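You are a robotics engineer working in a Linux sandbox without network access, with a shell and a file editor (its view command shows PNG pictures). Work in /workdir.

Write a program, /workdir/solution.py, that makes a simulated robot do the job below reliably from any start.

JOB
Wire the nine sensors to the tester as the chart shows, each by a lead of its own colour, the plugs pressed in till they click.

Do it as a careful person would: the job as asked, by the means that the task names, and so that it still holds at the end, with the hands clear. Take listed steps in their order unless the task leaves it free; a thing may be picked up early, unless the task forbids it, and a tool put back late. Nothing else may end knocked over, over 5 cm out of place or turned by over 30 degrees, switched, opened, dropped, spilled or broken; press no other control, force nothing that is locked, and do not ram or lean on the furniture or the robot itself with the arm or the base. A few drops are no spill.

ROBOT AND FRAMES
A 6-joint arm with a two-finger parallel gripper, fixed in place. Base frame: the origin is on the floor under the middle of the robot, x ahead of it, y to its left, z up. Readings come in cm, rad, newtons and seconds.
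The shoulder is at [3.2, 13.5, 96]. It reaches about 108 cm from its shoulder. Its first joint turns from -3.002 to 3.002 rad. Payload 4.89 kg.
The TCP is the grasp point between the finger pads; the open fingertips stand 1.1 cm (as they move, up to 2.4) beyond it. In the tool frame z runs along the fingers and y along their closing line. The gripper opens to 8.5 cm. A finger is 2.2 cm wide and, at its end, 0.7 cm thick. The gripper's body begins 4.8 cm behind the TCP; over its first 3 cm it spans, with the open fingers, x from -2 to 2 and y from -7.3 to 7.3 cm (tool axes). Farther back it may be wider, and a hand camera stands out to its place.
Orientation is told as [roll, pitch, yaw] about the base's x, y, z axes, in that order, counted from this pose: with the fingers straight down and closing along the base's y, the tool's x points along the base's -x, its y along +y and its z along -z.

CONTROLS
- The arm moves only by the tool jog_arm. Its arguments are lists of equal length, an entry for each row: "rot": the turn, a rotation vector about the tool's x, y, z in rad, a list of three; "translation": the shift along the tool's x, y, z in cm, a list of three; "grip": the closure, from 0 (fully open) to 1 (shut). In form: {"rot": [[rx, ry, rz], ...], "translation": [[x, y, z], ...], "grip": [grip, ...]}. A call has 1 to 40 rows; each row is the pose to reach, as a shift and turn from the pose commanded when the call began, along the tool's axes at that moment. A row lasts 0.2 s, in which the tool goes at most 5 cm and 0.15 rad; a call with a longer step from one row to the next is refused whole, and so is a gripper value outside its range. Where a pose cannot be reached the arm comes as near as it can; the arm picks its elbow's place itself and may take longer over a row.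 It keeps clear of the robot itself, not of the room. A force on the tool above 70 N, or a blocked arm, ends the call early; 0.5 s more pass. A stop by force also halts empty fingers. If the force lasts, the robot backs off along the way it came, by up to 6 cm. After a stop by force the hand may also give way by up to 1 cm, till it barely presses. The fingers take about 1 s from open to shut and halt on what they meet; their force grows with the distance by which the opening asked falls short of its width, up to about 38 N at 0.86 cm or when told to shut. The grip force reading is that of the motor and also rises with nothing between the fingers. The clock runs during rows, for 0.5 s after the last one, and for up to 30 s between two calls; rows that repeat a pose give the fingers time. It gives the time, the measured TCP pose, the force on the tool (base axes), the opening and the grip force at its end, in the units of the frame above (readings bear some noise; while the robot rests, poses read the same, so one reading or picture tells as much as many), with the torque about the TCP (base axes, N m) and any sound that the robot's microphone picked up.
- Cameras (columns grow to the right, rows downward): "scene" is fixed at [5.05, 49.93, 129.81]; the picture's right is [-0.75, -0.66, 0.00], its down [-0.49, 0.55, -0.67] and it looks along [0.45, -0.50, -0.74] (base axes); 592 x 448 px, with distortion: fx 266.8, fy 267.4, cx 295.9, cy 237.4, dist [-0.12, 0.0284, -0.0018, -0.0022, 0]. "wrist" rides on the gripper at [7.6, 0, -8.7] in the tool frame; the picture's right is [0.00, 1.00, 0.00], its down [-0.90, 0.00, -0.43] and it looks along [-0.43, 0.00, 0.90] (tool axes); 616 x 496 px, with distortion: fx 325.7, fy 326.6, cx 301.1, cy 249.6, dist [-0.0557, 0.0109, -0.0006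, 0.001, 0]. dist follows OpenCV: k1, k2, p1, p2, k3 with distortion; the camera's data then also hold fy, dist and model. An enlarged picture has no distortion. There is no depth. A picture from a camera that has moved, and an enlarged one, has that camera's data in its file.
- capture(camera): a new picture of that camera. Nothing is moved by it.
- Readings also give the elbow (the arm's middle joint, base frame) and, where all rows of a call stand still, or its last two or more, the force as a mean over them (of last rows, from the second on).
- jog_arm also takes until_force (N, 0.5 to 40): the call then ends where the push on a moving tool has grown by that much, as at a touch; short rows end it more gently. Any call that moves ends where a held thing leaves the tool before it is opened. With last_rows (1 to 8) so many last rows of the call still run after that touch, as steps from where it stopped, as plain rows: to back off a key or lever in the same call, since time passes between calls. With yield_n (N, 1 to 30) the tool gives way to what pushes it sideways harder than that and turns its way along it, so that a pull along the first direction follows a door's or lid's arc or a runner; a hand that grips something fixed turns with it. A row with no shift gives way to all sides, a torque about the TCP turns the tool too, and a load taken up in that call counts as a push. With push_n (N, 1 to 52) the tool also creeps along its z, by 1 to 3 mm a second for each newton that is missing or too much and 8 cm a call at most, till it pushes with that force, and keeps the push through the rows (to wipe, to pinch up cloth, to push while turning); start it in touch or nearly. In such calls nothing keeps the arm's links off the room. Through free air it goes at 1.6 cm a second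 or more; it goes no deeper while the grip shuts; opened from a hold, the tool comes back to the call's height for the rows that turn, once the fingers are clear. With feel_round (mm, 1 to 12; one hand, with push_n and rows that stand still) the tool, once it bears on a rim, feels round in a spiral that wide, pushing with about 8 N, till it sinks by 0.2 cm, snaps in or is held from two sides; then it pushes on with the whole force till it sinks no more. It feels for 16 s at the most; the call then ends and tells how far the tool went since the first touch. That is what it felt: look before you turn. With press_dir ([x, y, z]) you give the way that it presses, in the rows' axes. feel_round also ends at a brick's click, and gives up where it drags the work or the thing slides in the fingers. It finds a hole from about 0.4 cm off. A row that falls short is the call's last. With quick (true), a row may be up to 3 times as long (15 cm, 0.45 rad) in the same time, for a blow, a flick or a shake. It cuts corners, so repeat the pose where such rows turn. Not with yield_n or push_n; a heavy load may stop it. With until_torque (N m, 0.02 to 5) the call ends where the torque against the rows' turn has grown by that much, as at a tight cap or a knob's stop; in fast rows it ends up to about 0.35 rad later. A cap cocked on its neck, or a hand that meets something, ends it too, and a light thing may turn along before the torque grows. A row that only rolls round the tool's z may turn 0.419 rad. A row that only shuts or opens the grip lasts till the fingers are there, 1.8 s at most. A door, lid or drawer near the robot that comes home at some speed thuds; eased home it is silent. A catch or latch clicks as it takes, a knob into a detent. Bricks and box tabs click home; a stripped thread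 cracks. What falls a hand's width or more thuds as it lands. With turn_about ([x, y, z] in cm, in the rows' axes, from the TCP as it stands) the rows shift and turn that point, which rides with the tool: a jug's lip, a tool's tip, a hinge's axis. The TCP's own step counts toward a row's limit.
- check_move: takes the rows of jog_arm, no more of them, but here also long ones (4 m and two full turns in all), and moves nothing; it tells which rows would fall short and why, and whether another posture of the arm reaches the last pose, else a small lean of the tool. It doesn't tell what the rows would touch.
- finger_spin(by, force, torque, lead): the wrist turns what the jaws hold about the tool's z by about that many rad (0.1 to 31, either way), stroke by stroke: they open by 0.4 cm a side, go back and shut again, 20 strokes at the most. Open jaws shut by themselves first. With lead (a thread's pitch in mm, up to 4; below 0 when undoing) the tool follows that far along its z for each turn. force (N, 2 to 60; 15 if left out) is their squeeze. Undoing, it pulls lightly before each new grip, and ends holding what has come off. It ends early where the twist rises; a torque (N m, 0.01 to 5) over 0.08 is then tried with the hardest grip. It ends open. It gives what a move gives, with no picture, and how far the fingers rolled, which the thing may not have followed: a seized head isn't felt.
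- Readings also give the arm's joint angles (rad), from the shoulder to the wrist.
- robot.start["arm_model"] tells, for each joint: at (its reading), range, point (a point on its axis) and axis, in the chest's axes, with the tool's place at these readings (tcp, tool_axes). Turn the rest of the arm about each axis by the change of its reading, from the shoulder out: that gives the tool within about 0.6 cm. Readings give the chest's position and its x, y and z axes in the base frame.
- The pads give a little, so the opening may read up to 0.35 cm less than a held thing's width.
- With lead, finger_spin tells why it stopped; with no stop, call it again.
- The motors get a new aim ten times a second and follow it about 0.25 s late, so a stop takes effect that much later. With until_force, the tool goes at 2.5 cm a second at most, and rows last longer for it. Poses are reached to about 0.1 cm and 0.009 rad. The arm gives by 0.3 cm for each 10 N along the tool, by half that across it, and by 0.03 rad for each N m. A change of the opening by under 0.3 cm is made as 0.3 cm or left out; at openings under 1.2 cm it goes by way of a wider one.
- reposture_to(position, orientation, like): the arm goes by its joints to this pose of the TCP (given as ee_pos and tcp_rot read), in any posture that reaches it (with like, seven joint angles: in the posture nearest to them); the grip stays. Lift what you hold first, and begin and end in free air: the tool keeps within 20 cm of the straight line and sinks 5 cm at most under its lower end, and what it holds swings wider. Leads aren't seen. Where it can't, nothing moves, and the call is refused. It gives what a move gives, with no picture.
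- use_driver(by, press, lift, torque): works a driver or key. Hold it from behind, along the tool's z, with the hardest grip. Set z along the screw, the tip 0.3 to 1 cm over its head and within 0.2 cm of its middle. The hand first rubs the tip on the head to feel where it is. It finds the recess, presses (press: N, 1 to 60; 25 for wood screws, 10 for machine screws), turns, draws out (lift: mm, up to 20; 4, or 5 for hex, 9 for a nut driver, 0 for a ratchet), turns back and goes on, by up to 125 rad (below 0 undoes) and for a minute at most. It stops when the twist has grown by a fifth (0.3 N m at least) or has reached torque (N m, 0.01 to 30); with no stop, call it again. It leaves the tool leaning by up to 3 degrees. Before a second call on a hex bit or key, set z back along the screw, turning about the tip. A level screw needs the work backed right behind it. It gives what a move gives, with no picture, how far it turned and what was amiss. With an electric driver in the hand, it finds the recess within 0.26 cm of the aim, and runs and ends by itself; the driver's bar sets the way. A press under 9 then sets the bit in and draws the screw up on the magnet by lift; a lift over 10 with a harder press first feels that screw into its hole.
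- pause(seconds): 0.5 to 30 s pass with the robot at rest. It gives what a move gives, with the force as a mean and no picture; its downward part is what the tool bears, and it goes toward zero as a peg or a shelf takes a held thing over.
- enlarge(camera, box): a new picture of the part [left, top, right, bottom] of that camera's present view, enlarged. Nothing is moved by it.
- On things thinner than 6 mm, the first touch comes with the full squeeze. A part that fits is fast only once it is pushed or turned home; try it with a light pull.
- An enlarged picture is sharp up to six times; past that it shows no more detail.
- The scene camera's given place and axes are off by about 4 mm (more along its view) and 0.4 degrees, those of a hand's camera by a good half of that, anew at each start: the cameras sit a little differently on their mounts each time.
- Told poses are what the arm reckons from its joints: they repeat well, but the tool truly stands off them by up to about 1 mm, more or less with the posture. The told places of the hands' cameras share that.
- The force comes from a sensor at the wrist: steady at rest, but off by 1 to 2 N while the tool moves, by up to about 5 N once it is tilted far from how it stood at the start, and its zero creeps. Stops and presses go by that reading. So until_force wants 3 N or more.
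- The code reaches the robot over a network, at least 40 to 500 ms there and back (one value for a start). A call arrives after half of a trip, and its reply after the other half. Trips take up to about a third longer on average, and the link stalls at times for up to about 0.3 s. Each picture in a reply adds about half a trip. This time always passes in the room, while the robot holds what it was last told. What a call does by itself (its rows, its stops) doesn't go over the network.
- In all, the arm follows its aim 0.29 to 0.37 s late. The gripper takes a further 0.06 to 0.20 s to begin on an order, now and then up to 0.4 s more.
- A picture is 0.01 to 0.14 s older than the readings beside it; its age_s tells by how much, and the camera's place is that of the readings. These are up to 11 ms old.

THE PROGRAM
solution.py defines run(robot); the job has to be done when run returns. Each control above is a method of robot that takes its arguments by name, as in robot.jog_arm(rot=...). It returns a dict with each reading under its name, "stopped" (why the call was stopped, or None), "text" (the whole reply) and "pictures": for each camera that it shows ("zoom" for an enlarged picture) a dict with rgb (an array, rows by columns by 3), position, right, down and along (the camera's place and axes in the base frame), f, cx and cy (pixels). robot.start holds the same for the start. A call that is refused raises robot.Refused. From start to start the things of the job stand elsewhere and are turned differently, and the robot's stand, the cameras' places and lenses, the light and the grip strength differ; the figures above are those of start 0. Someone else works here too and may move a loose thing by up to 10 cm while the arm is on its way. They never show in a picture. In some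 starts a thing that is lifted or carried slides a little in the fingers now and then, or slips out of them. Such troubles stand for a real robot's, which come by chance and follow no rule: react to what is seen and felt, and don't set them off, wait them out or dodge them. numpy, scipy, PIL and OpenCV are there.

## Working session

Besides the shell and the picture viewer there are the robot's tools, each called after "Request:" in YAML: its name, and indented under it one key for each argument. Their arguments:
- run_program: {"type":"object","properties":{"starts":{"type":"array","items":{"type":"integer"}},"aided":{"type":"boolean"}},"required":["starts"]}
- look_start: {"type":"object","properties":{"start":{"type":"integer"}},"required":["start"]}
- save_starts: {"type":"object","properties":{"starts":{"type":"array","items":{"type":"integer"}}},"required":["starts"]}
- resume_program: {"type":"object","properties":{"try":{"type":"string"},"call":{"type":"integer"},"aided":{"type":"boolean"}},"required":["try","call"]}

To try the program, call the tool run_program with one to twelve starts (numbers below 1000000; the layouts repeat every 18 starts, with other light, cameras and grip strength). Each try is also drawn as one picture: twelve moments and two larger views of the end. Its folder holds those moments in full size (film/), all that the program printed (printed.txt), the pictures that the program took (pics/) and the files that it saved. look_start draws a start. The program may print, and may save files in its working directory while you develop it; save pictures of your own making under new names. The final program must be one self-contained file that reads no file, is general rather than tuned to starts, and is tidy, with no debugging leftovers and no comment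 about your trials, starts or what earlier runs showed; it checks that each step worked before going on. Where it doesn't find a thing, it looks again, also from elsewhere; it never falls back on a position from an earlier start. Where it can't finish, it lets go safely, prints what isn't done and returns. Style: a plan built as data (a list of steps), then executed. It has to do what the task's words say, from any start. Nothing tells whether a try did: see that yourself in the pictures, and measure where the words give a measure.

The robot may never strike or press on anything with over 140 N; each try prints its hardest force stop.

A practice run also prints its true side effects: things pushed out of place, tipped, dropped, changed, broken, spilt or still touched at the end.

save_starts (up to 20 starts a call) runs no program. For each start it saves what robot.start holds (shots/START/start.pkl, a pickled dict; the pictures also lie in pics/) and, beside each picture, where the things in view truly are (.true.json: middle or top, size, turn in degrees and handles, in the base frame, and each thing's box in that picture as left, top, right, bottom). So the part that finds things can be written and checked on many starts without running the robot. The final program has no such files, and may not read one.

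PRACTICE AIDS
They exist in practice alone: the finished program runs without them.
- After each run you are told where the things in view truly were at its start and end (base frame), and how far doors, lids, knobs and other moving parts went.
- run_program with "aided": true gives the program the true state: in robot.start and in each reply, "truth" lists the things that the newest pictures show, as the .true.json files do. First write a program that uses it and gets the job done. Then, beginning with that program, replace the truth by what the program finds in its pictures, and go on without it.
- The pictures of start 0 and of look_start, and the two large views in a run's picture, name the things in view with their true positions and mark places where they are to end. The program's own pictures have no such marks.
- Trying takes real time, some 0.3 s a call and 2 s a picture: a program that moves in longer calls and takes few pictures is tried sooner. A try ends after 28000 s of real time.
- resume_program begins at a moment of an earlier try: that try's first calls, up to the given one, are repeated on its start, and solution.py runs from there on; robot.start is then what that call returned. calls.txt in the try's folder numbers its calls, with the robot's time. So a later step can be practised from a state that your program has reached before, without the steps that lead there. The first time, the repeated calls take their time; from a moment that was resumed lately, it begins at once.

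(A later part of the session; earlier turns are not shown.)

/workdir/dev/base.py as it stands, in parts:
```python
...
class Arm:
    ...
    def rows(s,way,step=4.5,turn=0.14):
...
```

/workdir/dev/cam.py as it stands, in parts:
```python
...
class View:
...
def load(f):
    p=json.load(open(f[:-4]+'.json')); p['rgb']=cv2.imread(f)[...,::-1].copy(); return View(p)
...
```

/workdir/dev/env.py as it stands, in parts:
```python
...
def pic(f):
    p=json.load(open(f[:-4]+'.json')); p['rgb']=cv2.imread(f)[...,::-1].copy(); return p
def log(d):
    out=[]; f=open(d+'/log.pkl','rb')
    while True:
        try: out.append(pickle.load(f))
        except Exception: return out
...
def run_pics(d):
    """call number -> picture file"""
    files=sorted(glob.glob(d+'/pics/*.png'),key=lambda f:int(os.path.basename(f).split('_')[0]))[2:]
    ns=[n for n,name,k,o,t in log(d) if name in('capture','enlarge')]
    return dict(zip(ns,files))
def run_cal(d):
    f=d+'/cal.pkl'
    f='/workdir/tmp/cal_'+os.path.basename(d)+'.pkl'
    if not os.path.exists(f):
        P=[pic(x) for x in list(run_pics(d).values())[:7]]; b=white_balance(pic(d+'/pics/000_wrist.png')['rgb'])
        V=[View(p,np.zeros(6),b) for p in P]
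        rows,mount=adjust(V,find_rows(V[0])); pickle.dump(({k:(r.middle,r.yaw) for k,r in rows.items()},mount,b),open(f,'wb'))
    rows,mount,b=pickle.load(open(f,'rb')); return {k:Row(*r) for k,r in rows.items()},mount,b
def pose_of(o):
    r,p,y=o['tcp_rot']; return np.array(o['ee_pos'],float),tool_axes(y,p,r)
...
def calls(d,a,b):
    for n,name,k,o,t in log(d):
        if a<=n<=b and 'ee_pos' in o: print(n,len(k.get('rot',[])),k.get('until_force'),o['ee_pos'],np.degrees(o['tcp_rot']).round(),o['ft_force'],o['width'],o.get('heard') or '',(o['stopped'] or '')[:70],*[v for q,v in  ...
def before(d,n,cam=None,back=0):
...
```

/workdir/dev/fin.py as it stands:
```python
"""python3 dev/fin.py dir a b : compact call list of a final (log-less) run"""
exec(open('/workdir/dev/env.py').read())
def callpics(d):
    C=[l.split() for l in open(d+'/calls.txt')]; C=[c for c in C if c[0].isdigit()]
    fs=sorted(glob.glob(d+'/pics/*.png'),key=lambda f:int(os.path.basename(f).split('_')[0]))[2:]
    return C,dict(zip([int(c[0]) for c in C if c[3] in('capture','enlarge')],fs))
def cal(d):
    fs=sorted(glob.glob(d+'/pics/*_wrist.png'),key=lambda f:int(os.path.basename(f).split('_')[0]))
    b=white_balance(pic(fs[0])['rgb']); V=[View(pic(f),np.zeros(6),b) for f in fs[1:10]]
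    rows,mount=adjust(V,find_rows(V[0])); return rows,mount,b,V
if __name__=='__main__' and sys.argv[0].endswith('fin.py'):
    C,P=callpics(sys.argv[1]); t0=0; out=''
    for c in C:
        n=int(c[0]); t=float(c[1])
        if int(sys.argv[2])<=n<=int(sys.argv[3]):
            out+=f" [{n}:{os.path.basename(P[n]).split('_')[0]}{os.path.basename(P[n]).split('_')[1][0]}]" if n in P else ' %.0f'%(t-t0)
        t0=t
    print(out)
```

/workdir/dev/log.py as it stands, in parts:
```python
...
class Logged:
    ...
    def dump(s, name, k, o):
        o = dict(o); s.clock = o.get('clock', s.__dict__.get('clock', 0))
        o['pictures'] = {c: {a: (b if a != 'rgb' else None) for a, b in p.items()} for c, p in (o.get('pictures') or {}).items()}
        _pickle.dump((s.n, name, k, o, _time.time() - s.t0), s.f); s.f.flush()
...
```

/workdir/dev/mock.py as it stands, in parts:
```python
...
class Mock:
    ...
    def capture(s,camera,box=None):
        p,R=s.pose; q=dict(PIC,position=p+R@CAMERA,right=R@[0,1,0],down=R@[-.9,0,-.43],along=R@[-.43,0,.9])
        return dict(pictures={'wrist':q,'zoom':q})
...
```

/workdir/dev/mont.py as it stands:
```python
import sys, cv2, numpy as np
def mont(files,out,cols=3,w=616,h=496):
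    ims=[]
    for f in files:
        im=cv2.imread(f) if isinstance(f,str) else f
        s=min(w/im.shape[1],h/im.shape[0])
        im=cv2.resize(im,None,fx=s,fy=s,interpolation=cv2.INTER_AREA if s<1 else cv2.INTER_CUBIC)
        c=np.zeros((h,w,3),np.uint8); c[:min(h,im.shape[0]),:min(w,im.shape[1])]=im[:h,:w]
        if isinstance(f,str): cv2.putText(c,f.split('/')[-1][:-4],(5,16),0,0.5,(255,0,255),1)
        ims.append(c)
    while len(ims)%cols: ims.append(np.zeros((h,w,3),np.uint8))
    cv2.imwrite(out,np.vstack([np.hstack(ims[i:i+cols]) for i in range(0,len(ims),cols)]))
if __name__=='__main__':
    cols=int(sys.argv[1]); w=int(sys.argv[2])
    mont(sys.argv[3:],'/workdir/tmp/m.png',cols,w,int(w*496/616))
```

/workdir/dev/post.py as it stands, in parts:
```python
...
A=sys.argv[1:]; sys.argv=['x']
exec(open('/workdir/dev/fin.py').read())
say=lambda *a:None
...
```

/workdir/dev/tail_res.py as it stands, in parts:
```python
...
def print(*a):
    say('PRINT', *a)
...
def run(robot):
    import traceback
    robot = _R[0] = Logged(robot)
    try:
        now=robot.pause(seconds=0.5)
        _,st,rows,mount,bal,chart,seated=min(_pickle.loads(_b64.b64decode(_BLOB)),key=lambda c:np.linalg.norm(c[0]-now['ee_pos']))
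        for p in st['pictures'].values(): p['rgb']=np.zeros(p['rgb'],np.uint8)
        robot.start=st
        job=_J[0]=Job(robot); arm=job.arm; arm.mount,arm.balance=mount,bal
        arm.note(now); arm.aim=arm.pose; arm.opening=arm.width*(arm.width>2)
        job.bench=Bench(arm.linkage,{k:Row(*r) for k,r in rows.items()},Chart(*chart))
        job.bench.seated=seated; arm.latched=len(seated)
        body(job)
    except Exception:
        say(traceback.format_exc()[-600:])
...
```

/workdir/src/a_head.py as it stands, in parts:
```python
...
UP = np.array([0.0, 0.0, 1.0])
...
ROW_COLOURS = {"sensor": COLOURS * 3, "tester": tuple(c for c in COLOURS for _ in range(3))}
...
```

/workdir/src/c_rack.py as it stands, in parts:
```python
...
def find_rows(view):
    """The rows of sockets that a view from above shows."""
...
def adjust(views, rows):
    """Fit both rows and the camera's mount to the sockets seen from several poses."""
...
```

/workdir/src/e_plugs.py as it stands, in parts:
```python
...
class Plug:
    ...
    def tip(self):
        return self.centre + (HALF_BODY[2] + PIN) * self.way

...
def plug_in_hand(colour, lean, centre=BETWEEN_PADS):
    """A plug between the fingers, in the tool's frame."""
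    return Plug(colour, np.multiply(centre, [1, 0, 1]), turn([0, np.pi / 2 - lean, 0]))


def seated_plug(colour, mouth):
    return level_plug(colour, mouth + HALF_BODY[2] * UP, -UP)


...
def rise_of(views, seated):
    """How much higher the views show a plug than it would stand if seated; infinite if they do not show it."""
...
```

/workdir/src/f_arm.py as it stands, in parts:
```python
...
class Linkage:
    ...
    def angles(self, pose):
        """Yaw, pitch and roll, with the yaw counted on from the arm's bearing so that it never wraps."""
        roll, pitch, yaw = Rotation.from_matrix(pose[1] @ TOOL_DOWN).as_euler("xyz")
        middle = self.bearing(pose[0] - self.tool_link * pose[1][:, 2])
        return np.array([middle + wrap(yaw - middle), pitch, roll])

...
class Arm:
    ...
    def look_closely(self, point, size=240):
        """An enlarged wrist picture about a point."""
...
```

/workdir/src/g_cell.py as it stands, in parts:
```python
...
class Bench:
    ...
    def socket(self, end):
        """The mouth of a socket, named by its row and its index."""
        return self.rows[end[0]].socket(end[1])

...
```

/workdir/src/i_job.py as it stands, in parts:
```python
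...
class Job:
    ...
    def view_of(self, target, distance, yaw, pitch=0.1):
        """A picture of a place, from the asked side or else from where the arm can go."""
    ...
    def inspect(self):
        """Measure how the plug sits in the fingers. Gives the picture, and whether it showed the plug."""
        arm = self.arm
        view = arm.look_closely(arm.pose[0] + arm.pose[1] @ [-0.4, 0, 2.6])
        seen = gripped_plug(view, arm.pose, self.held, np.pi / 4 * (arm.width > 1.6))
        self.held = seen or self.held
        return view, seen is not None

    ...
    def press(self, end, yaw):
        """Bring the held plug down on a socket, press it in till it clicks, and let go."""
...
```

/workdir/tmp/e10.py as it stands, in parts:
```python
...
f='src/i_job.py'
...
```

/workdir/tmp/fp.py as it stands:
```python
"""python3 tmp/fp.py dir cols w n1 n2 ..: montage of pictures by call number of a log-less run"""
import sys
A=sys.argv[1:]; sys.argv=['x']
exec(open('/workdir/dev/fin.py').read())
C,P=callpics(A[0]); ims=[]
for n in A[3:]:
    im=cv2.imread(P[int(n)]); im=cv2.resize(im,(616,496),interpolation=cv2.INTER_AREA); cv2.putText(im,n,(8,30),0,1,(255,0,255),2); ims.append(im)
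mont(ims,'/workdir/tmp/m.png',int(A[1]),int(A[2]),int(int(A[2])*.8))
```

```bash
cd /workdir && cat > tmp/r1.py <<'EOF'
exec(open('/workdir/dev/env.py').read())
import re
say=lambda *a:None
def one(d):
    F=run_pics(d); rows,mount,b=run_cal(d); L={n:o for n,name,k,o,t in log(d)}; out=[]
    P=[pic(x) for x in list(F.values())[:9]]; V=[View(p,np.zeros(6),b) for p in P]; rows,mount=adjust(V,find_rows(V[0]))
    for l in open(d+'/say.txt'):
        if 'RISES' in l:
            n=int(l.split()[0]); ns=[m for m in sorted(F) if m<=n][-12:]; views=[View(pic(F[m]),mount,b) for m in ns]
            T=np.array([x['centre'] for m in ns for x in L[m].get('truth',[]) if 'plug' in x['name']])
            if not len(T): continue
            R=np.zeros((2,2,9))
            for a,k in enumerate(('sensor','tester')):
                for i in range(9):
                    s=seated_plug(ROW_COLOURS[k][i],rows[k].socket(i)); t=T[np.linalg.norm(T-s.centre,axis=1).argmin()]
                    R[:,a,i]=(rise_of(views,s),t[2]-(82.1,82.4)[a]) if np.linalg.norm(t-s.centre)<1 else np.nan
            out.append((d,n,R))
    return out
from multiprocessing import Pool
with Pool(2) as p: O=sum(p.map(one,sorted(glob.glob('keep/048_*')+glob.glob('keep/033_*')),1),[])
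pickle.dump(O,open('tmp/r1.pkl','wb')); print(len(O))
EOF
time OMP_NUM_THREADS=1 python3 tmp/r1.py; python3 - <<'EOF'
import pickle,numpy as np
np.set_printoptions(precision=2,suppress=True,linewidth=200)
O=pickle.load(open('/workdir/tmp/r1.pkl','rb'))
for d,n,R in O:
    e=R[0]-R[1]; e[np.isinf(e)]=np.nan
    print(d[5:],n,'bias',np.nanmedian(e,1),'worst',np.nanmax(e-np.nanmedian(e,1)[:,None],1),np.nanmin(e-np.nanmedian(e,1)[:,None],1),'true med',np.nanmedian(R[1],1),'max',np.nanmax(R[1],1))
EOF
```

```text
26
033_start118 616 bias [ 0.04 -0.01] worst [0.05 0.03] [-0.08 -0.05] true med [-0.1  0. ] max [0.  0.1]
033_start119 575 bias [0.11 0.03] worst [0.03 0.02] [-0.08 -0.04] true med [-0.1  0. ] max [0.  0.1]
033_start32 528 bias [0.08 0.05] worst [0.03 0.05] [-0.07 -0.06] true med [-0.1  0. ] max [0.  0.1]
033_start35 534 bias [0.08 0.04] worst [0.08 0.02] [-0.04 -0.11] true med [-0.1  0. ] max [0.  0.1]
033_start38 584 bias [0.11 0.03] worst [0.01 0.02] [-0.02 -0.07] true med [-0.1  0. ] max [-0.1  0. ]
033_start43 649 bias [0.07 0.01] worst [0.04 0.03] [-0.07 -0.1 ] true med [-0.1  0. ] max [0.  0.1]
033_start45 493 bias [ 0.01 -0.05] worst [0.07 0.03] [-0.06 -0.03] true med [0.  0.1] max [0.  0.1]
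033_start45 549 bias [-0.   -0.03] worst [0.07 0.01] [-0.04 -0.14] true med [0.  0.1] max [0.  0.1]
033_start45 630 bias [-0.03 -0.07] worst [0.09 0.05] [-0.02 -0.07] true med [0.  0.1] max [0.  0.1]
033_start45 692 bias [-0.03 -0.08] worst [0.1  0.06] [-0.03 -0.02] true med [0.  0.1] max [0.  0.1]
033_start70 546 bias [0.08 0.02] worst [0.01 0.02] [-0.03 -0.03] true med [-0.1  0. ] max [-0.1  0. ]
048_start54 547 bias [0.1  0.01] worst [0.02 0.02] [-0.07 -0.02] true med [-0.1  0. ] max [0. 0.]
048_start55 517 bias [ 0.08 -0.01] worst [0.07 0.09] [-0.04 -0.06] true med [0. 0.] max [0.  0.1]
048_start57 516 bias [0.09 0.01] worst [0.02 0.04] [-0.08 -0.04] true med [-0.1  0. ] max [0.  0.1]
048_start58 520 bias [ 0.05 -0.02] worst [0.03 0.02] [-0.   -0.02] true med [-0.1  0. ] max [-0.1  0. ]
048_start59 532 bias [0.1  0.01] worst [0.02 0.02] [-0.01 -0.03] true med [-0.1  0. ] max [-0.1  0. ]
048_start60 534 bias [0.06 0.03] worst [0.05 0.02] [-0.03 -0.01] true med [-0.1  0. ] max [0. 0.]
048_start62 605 bias [0.08 0.02] worst [0.06 0.02] [-0.09 -0.03] true med [-0.1  0. ] max [0. 0.]
048_start63 558 bias [0.15 0.07] worst [0.03 0.01] [-0.01 -0.08] true med [-0.1  0. ] max [-0.1  0.4]
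048_start63 606 bias [0.16 0.06] worst [0.01 0.03] [-0.02 -0.06] true med [-0.1  0. ] max [-0.1  0.4]
048_start63 654 bias [0.15 0.09] worst [0.03 0.01] [-0.01 -0.08] true med [-0.1  0. ] max [-0.1  0.3]
048_start65 673 bias [0.11 0.04] worst [0.04 0.03] [-0.05 -0.03] true med [-0.1  0. ] max [0. 0.]
048_start65 713 bias [0.09 0.04] worst [0.04 0.02] [-0.03 -0.06] true med [-0.1  0. ] max [0. 0.]
048_start66 529 bias [0.08 0.01] worst [0.02 0.03] [-0.1  -0.02] true med [-0.1  0. ] max [0. 0.]
048_start67 542 bias [0.09 0.02] worst [0.02 0.01] [-0.09 -0.08] true med [-0.1  0. ] max [0.  0.1]
048_start69 664 bias [0.13 0.06] worst [0.02 0.01] [-0.02 -0.1 ] true med [-0.1  0. ] max [-0.1  0.1]
real	1m56.799s
user	3m32.693s
sys	0m2.349s
```

```bash
cd /workdir && python3 tmp/fp.py keep/060_start221 4 400 377 385 393 607 672 685 446 454 507 517 543 59
```

```text
(no output)
```

View /workdir/tmp/m.png

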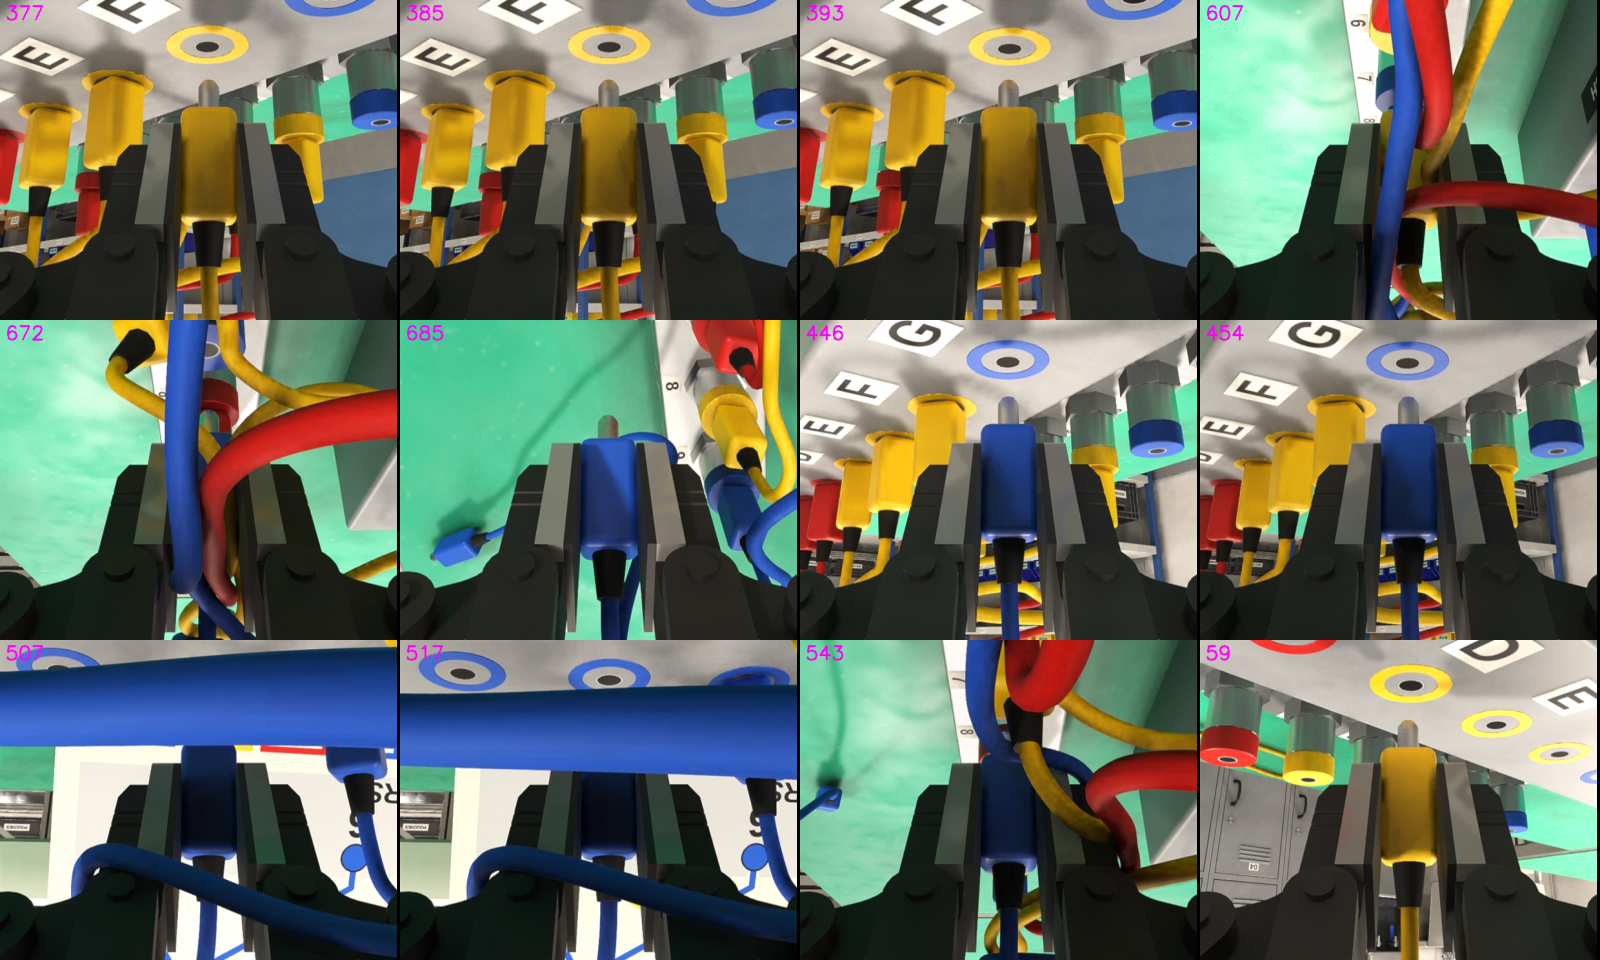

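```bash
cd /workdir && cat > tmp/r2.py <<'EOF'
exec(open('/workdir/dev/env.py').read())
import re
O=[]
for d in sorted(glob.glob('keep/048_*')+glob.glob('keep/033_*')):
    L={n:o for n,name,k,o,t in log(d)}; out=''
    for l in open(d+'/say.txt'):
        m=re.match(r'\s*(\d+).*firm \[(.*?)\] \[(.*?)\]',l)
        if m:
            n=int(m[1]); tip=np.array(m[2].split(),float); f=np.array(m[3].split(),float)
            a,b=L[n],L[n+1]; rest=tip[2]+b['ee_pos'][2]-a['ee_pos'][2]; p=pose_of(b); c=p[0]+p[1]@[-.5,0,2.3]
            T=next((x['centre'] for k in range(n+1,n+60) if k in L and L[k]['pictures'] for x in L[k].get('truth',[]) if 'plug' in x['name'] and np.linalg.norm(np.array(x['centre'])-c)<1.8),None)
            h=T[2]-(82.04 if T[2]-0.2<82.04 or abs(a['ee_pos'][2]-tip[2]+0)<0 else 82.44) if T else np.nan
            O.append((d,n,tip[2],f[2],rest,b['ft_force'][2],T and T[2],b['width']))
            out+=f" {rest:.2f}/{f[2]:.0f}"+('' if T and T[2] in(82.0,82.4) else f"({T and T[2]})")
    print(d[5:],out.replace('-',''))
pickle.dump(O,open('tmp/r2.pkl','wb'))
EOF
python3 tmp/r2.py
```

```text
033_start118  0.97/23 1.06/28 0.96/22 1.02/23 1.07/21(82.5) 1.05/22 0.99/23 1.05/26(None) 0.99/21(None) 0.97/20(None) 1.03/22(None) 1.06/26 1.00/23 1.00/22(None) 1.01/23(None) 1.03/23 0.97/24 1.00/27(None) 0.97/20(None)
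033_start119  0.95/22 0.94/13 0.98/21 0.98/21 0.98/22 0.95/13 1.00/22 0.95/20 0.99/21(None) 0.96/19(None) 0.99/24(None) 0.98/17(None) 0.99/21(None) 0.94/21(None) 1.00/24 0.98/19 1.01/24(None) 0.94/21(None)
033_start32  1.08/26 0.98/29 1.04/25 0.92/23(82.5) 1.03/29(None) 0.98/18(None) 1.07/22 0.99/29 1.10/27 0.99/30 1.05/25(None) 0.99/27(None) 1.09/27(None) 1.00/28(None) 1.09/30 0.99/30 1.04/31(None) 1.01/22(None)
033_start35  0.97/22 0.92/27(82.5) 1.03/27 0.94/19 1.03/26 1.03/19 1.01/22(None) 0.98/25(None) 1.01/20 0.97/14 1.05/26(None) 0.95/19(None) 1.03/24 1.04/25 1.01/23(None) 0.97/27(None) 1.00/26(None) 0.98/27(None)
033_start38  1.01/28 0.94/21 1.03/28 0.99/24 1.04/20 0.95/24 0.97/22(None) 0.97/18(None) 1.02/24(None) 0.98/25(None) 1.03/28 0.97/23 1.00/21(None) 0.99/22(None) 1.02/27(None) 0.99/24(None) 1.00/29 1.02/22
033_start43  0.98/21 1.03/26(82.5) 1.04/20 1.02/25 1.04/26 1.04/22 1.06/22(None) 1.01/20(None) 1.02/22 1.03/23 1.00/20(None) 1.03/20(None) 1.05/22(82.1) 1.02/19 1.04/20(None) 1.02/19(None) 1.03/22(None) 1.03/21(None)
033_start45  1.06/22 1.05/23 1.04/23 1.13/19 1.17/24(82.1) 1.06/20(82.5) 1.05/23(None) 1.08/20(None) 1.08/26 1.06/20(82.5) 1.03/22(None) 1.08/20(None) 1.17/25(82.1) 1.14/23(82.5) 1.16/20(None) 1.03/21(None) 1.03/27(None) 1.03/14(None)
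033_start70  1.06/22 1.00/23 1.03/26(None) 1.01/21(None) 1.07/30 1.00/18 0.99/23 1.02/21 1.09/24(None) 1.04/23(None) 1.13/27 1.06/25 1.03/24 1.04/21 1.04/24(None) 1.06/25(None) 1.09/20(None) 1.06/26(None)
048_start54  1.00/23 0.96/24 1.06/24 0.97/24 1.01/23 0.96/19 1.03/23(None) 1.02/23(None) 0.99/27 0.97/20 1.04/24 1.01/14(None) 1.01/25(None) 0.99/21(None) 1.02/22 0.94/24 1.08/23(None) 0.96/23(None)
048_start55  0.99/24 1.00/22 1.01/27 1.35/19 0.99/22(None) 1.02/23(None) 1.02/20(82.1) 1.04/24 1.03/23(None) 1.01/18(None) 1.02/23(None) 0.93/18(None) 1.00/30 1.01/24(82.5) 1.01/28 0.99/17 0.97/25(None) 0.99/20(None)
048_start57  1.00/31 0.96/24 1.03/27(82.1) 0.93/19 1.03/25(None) 0.96/20(None) 1.03/20(None) 0.92/25(None) 1.02/28 0.91/24 1.04/20(None) 0.95/26(None) 1.01/33(82.1) 0.95/21 1.03/30 0.96/21 1.07/19(None) 0.97/21(None)
048_start58  0.99/24 1.00/21 1.05/20(None) 1.03/23(None) 1.09/22 0.99/23 1.00/22(None) 0.97/23(None) 1.03/17(None) 1.00/23(None) 1.00/23 1.01/18 1.00/27 1.00/17 1.05/25 1.01/20 1.01/24(None) 1.00/20(None)
048_start59  1.00/22 1.00/28 1.03/28 0.98/21 1.03/27(None) 0.98/20(None) 0.97/21 0.97/26 0.97/24(None) 0.98/28(None) 1.00/28 1.00/20 0.99/24(None) 1.01/23(None) 1.03/26 0.92/23 0.96/24(None)
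048_start60  1.00/25 0.94/21 0.99/20 0.96/24 1.00/21 0.96/24 0.97/22(None) 0.95/10(None) 1.02/18(None) 1.00/20(None) 0.98/24(None) 0.97/22(None) 1.05/28 0.98/22 1.00/24 0.98/16 1.03/26(None) 0.94/21(None)
048_start62  1.05/21 0.95/26 1.04/25(None) 0.96/25(None) 1.01/23 0.93/24 1.09/27 0.96/25 1.06/28(82.1) 1.04/25 0.98/24 0.84/26(None) 0.99/20(None) 1.01/22 0.97/22 1.01/16(None) 0.97/24(None) 1.07/25(None) 0.96/21(None)
048_start63  0.96/26 0.94/26 0.98/26 0.96/21 0.97/23 0.94/20 1.03/28(None) 0.98/24(None) 1.01/23 0.97/23(None) 0.93/17(None) 1.00/24 1.10/22 1.02/21(None) 0.93/20(None) 0.91/25(None) 0.97/17(None)
048_start65  0.96/23 0.95/20 1.01/23 0.96/21 0.98/23 0.90/18 0.96/23 0.95/19 0.96/20(None) 0.95/14(None) 0.95/17(None) 0.98/24(None) 0.96/20(None) 1.09/19 0.95/20 0.96/21(None) 0.95/19(None) 0.99/22(None)
048_start66  1.03/24(None) 0.99/26(None) 1.06/23 0.97/24 1.02/27(82.1) 0.95/26 1.05/27 0.97/21 1.07/23(None) 0.96/22(None) 1.01/27(None) 0.99/21(None) 1.06/30(82.1) 0.96/25 1.06/25 0.93/27 1.24/23(None) 1.01/28(None)
048_start67  1.04/19 0.96/25 1.05/25 1.01/19 1.04/19(None) 0.95/21(None) 1.04/22 0.99/20(82.5) 1.08/23(None) 0.99/22(None) 1.02/24 1.01/22 1.04/22(82.1) 1.00/25 1.06/15(None) 0.97/24(None) 1.02/21(None) 0.97/24(None)
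048_start69  1.02/21(82.1) 1.08/24 1.20/22(82.5) 1.01/23 0.98/20 1.02/24(None) 1.02/20(None) 1.06/17(None) 0.96/24(None) 1.04/25(None) 1.00/23(None) 1.04/22 0.99/21 1.05/26 0.99/22 1.03/27 1.02/18 1.04/26(None) 1.02/21(None)
```

```bash
cd /workdir; ls bak; grep -n "outward" bak/*/i_job.py bak/final_a.py | grep " = " | grep -v poses | cut -c1-220; cat tmp/post_060_start217.txt | cut -c1-120; echo; cat tmp/post_060_start213.txt | cut -c1-120; echo; cat tmp/post_055_start201.txt | cut -c1-120
```

```text
ctx3
ctx4
final_a.py
final_b.py
final_c.py
r018
r019
r021
r022
r024
r033
r048
r055
r060
bak/r018/i_job.py:372:        outward, offset = (-bench.frame.axes[:, 0], 4) if end[0] == "sensor" else (bench.frame.axes[:, 0], 0)
bak/r019/i_job.py:415:        outward, offset = (-bench.frame.axes[:, 0], 4) if end[0] == "sensor" else (bench.frame.axes[:, 0], 0)
bak/r021/i_job.py:418:        outward, offset = (-bench.frame.axes[:, 0], 4) if end[0] == "sensor" else (bench.frame.axes[:, 0], 0)
bak/r022/i_job.py:419:        outward, offset = (-bench.frame.axes[:, 0], 4) if end[0] == "sensor" else (bench.frame.axes[:, 0], 0)
bak/r024/i_job.py:419:        outward, offset = (-bench.frame.axes[:, 0], 4) if end[0] == "sensor" else (bench.frame.axes[:, 0], 0)
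bak/r033/i_job.py:423:        outward, offset = (-bench.frame.axes[:, 0], 4) if end[0] == "sensor" else (bench.frame.axes[:, 0], 0)
bak/r048/i_job.py:428:        outward, offset = (-bench.frame.axes[:, 0], 4) if end[0] == "sensor" else (bench.frame.axes[:, 0], 0)
bak/r055/i_job.py:429:        outward, offset = (-bench.frame.axes[:, 0], 4) if end[0] == "sensor" else (bench.frame.axes[:, 0], 0)
bak/r060/i_job.py:438:        outward, offset = (-bench.frame.axes[:, 0], 4) if end[0] == "sensor" else (bench.frame.axes[:, 0], 0)
bak/final_a.py:1673:        outward, offset = (-bench.frame.axes[:, 0], 4) if end[0] == "sensor" else (bench.frame.axes[:, 0], 0)
060_start217 5@32 F@91 8@117 E@142 2@168 D@195 3@221 G@248 9@274 H@301 6@327 J@354 7@380 C@407 1@433 B@462 4@488 4@531 A

060_start213 5@32 F@59 8@85 E@119 3@145 G@172 2@198 D@225 9@251 H@278 7@304 C@335 6@373 J@400 1@429 B@455 A@524 <534 H:0

055_start201 5@32 F@58 8@84 E@110 2@136 D@163 3@189 G@216 9@242 H@269 6@301 J@335 7@361 C@390 1@416 B@447 4@474 A@501 <5
```

```bash
cd /workdir; cat > tmp/fq.py <<'EOF'
"""python3 tmp/fq.py cols w dir:n,n,n dir:n..  (nearest picture at or before n; suffix w = wrist, crop of the upper 60%)"""
import sys
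A=sys.argv[1:]; sys.argv=['x']
exec(open('/workdir/dev/fin.py').read())
ims=[]
for a in A[2:]:
    d,ns=a.split(':'); d=(glob.glob('keep/*_start'+d)+glob.glob('runs/*_start'+d))[0] if '/' not in d else d
    C,P=callpics(d)
    for n in ns.split(','):
        w=n.endswith('w'); n=max(m for m in P if m<=int(n.rstrip('w')) and (not w or 'wrist' in P[m]))
        im=cv2.imread(P[n]); im=cv2.resize(im[:330,100:510] if w else im,(616,496),interpolation=cv2.INTER_CUBIC if w else cv2.INTER_AREA); cv2.putText(im,f"{d.split('start')[1]}:{n}",(8,480),0,1,(255,0,255),2); ims.append(im)
mont(ims,'/workdir/tmp/m.png',int(A[0]),int(A[1]),int(int(A[1])*.8))
EOF
python3 tmp/fq.py 4 400 213:157w,172,263w,278 201:201w,216,254w,269 217:272,274,286w,339w
```

```text
(no output)
```

View /workdir/tmp/m.png

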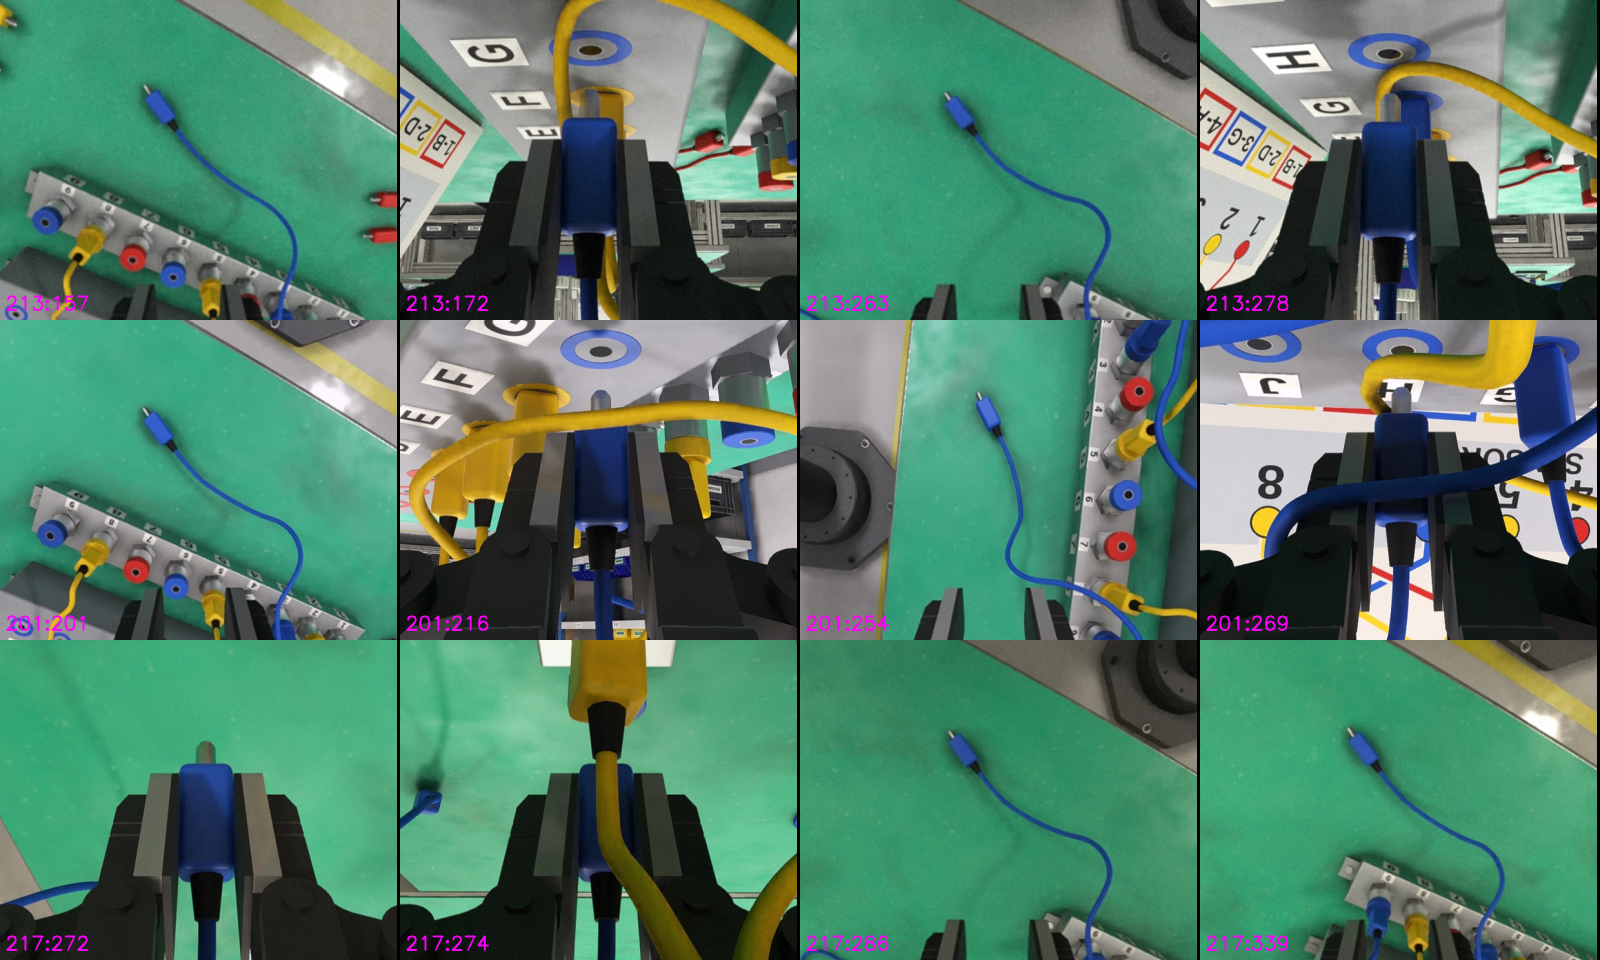

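```bash
cd /workdir; grep -h "SHOULDER.*True" keep/0{48,33}_*/say.txt | sed 's/.*SHOULDER//' | awk '{printf "%s | ", $0} END {print ""}' | sed 's/ True//g; s/  */ /g' | cut -c1-3000; echo; grep "SHOULDER\|RISES" keep/048_start63/say.txt | tail -8;  grep "SHOULDER\|RISES" keep/048_start65/say.txt | tail -8
```

```text
 0.56 [-0.05 0.25 0.21] [-6.7 0.7 33.3] | 0.6 [ 0.07 -0.06 0.24] [-1. 2. 40.5] | 0.33 [ 0.25 -0.1 0.11] [ 4.2 0.6 34.1] | 0.57 [ 0.14 -0.03 0.12] [-1.9 2.5 37.1] | 0.55 [ 0.11 -0.05 0.63] [-2.9 2.8 38.5] | 

 313   813  1213   SHOULDER 0.6 [ 0.07 -0.06  0.24] [-1.   2.  40.5] True
 558  1453  2268 RISES s5:0.10 s6:0.10 s9:0.08 t1:0.09 t2:0.09 t5:0.41 t8:0.10 t9:0.10
 576  1513  2367   SHOULDER 0.33 [ 0.14 -0.08  0.33] [0.7 1.5 0.9] False
 577  1516  2374   SHOULDER 0.33 [ 0.25 -0.1   0.11] [ 4.2  0.6 34.1] True
 606  1556  2430 RISES s4:0.08 s5:0.10 s6:0.09 t2:0.09 t5:0.43 t6:0.12 t8:0.11 t9:0.10
 624  1612  2533   SHOULDER 0.6 [ 0.08 -0.01  0.29] [-0.5  3.1 27.6] False
 625  1614  2537   SHOULDER 0.57 [ 0.14 -0.03  0.12] [-1.9  2.5 37.1] True
 654  1654  2588 RISES s5:0.11 s6:0.13 s9:0.10 t1:0.09 t2:0.09 t3:0.09 t5:0.38 t6:0.15 t7:0.10 t8:0.13 t9:0.12
 353   946  1351   SHOULDER 0.55 [ 0.11 -0.05  0.63] [-2.9  2.8 38.5] True
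 673  1861  2888 RISES s5:0.38
 713  1963  3063 RISES
```

```bash
cd /workdir && cat tmp/ed.py; cat > tmp/body13.py <<'EOF'
def tr(job,end):
    a=job.arm; o=a.robot.capture(camera='wrist'); s=job.bench.socket(end)
    say('TRUTH',[x['centre'] for x in o['truth'] if 'plug' in x['name'] and np.linalg.norm(np.array(x['centre'])-s-1.4*UP)<2])
def body(job):
    arm,bench=job.arm,job.bench
    job.held=plug_in_hand('blue',0.9); job.inspect(); end=('tester',7)
    job.press(end,arm.linkage.angles(arm.aim)[0]); st('done')
    for sw in (0.7,-0.7):
        job.view_of(bench.socket(end),26,bench.frame.yaw+sw,-0.5); arm.look_closely(bench.socket(end)+UP,160)
EOF
python3 - <<'EOF'
def S(s): return {(('sensor',int(c)-1) if c.isdigit() else ('tester','ABCDEFGHJ'.index(c))):0.0 for c in s}
open('dev/hookcases.txt','w').write(repr([('060_start213',276,S('5F8E3G2D9')),('055_start201',267,S('5F8E3G2D9'))]))
EOF
python3 dev/fin.py keep/060_start213 270 290; python3 dev/fin.py keep/055_start201 262 290
```

```text
import re
def sub(f,a,b,n=1):
    s=open(f).read(); assert s.count(a)>=1,(f,a); assert n==0 or s.count(a)==n,(f,a,s.count(a)); open(f,'w').write(s.replace(a,b))
def block(f,start,end,new):
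    s=open(f).read(); i=s.index(start); j=s.index(end,i+1) if end else len(s); open(f,'w').write(s[:i]+new+s[j:])
 2 2 [272:317z] 5 4 11 [276:321z] 6 [278:323z] 2 2 3 1 1 2 3 6 4 [288:334w] 2 [290:336w]
 2 [263:305z] 4 4 10 [267:309z] 8 [269:312z] 1 2 3 1 1 1 1 2 2 3 1 2 2 6 2 [285:328w] 3 [287:330w] 5 3 [290:334z]
```

Request:
save_starts:
  starts: [201,213,217,223]

```text
shots/201: start.pkl, pics/000_scene.true.json, pics/000_wrist.true.json
shots/213: start.pkl, pics/000_scene.true.json, pics/000_wrist.true.json
shots/217: start.pkl, pics/000_scene.true.json, pics/000_wrist.true.json
shots/223: start.pkl, pics/000_scene.true.json, pics/000_wrist.true.json
```

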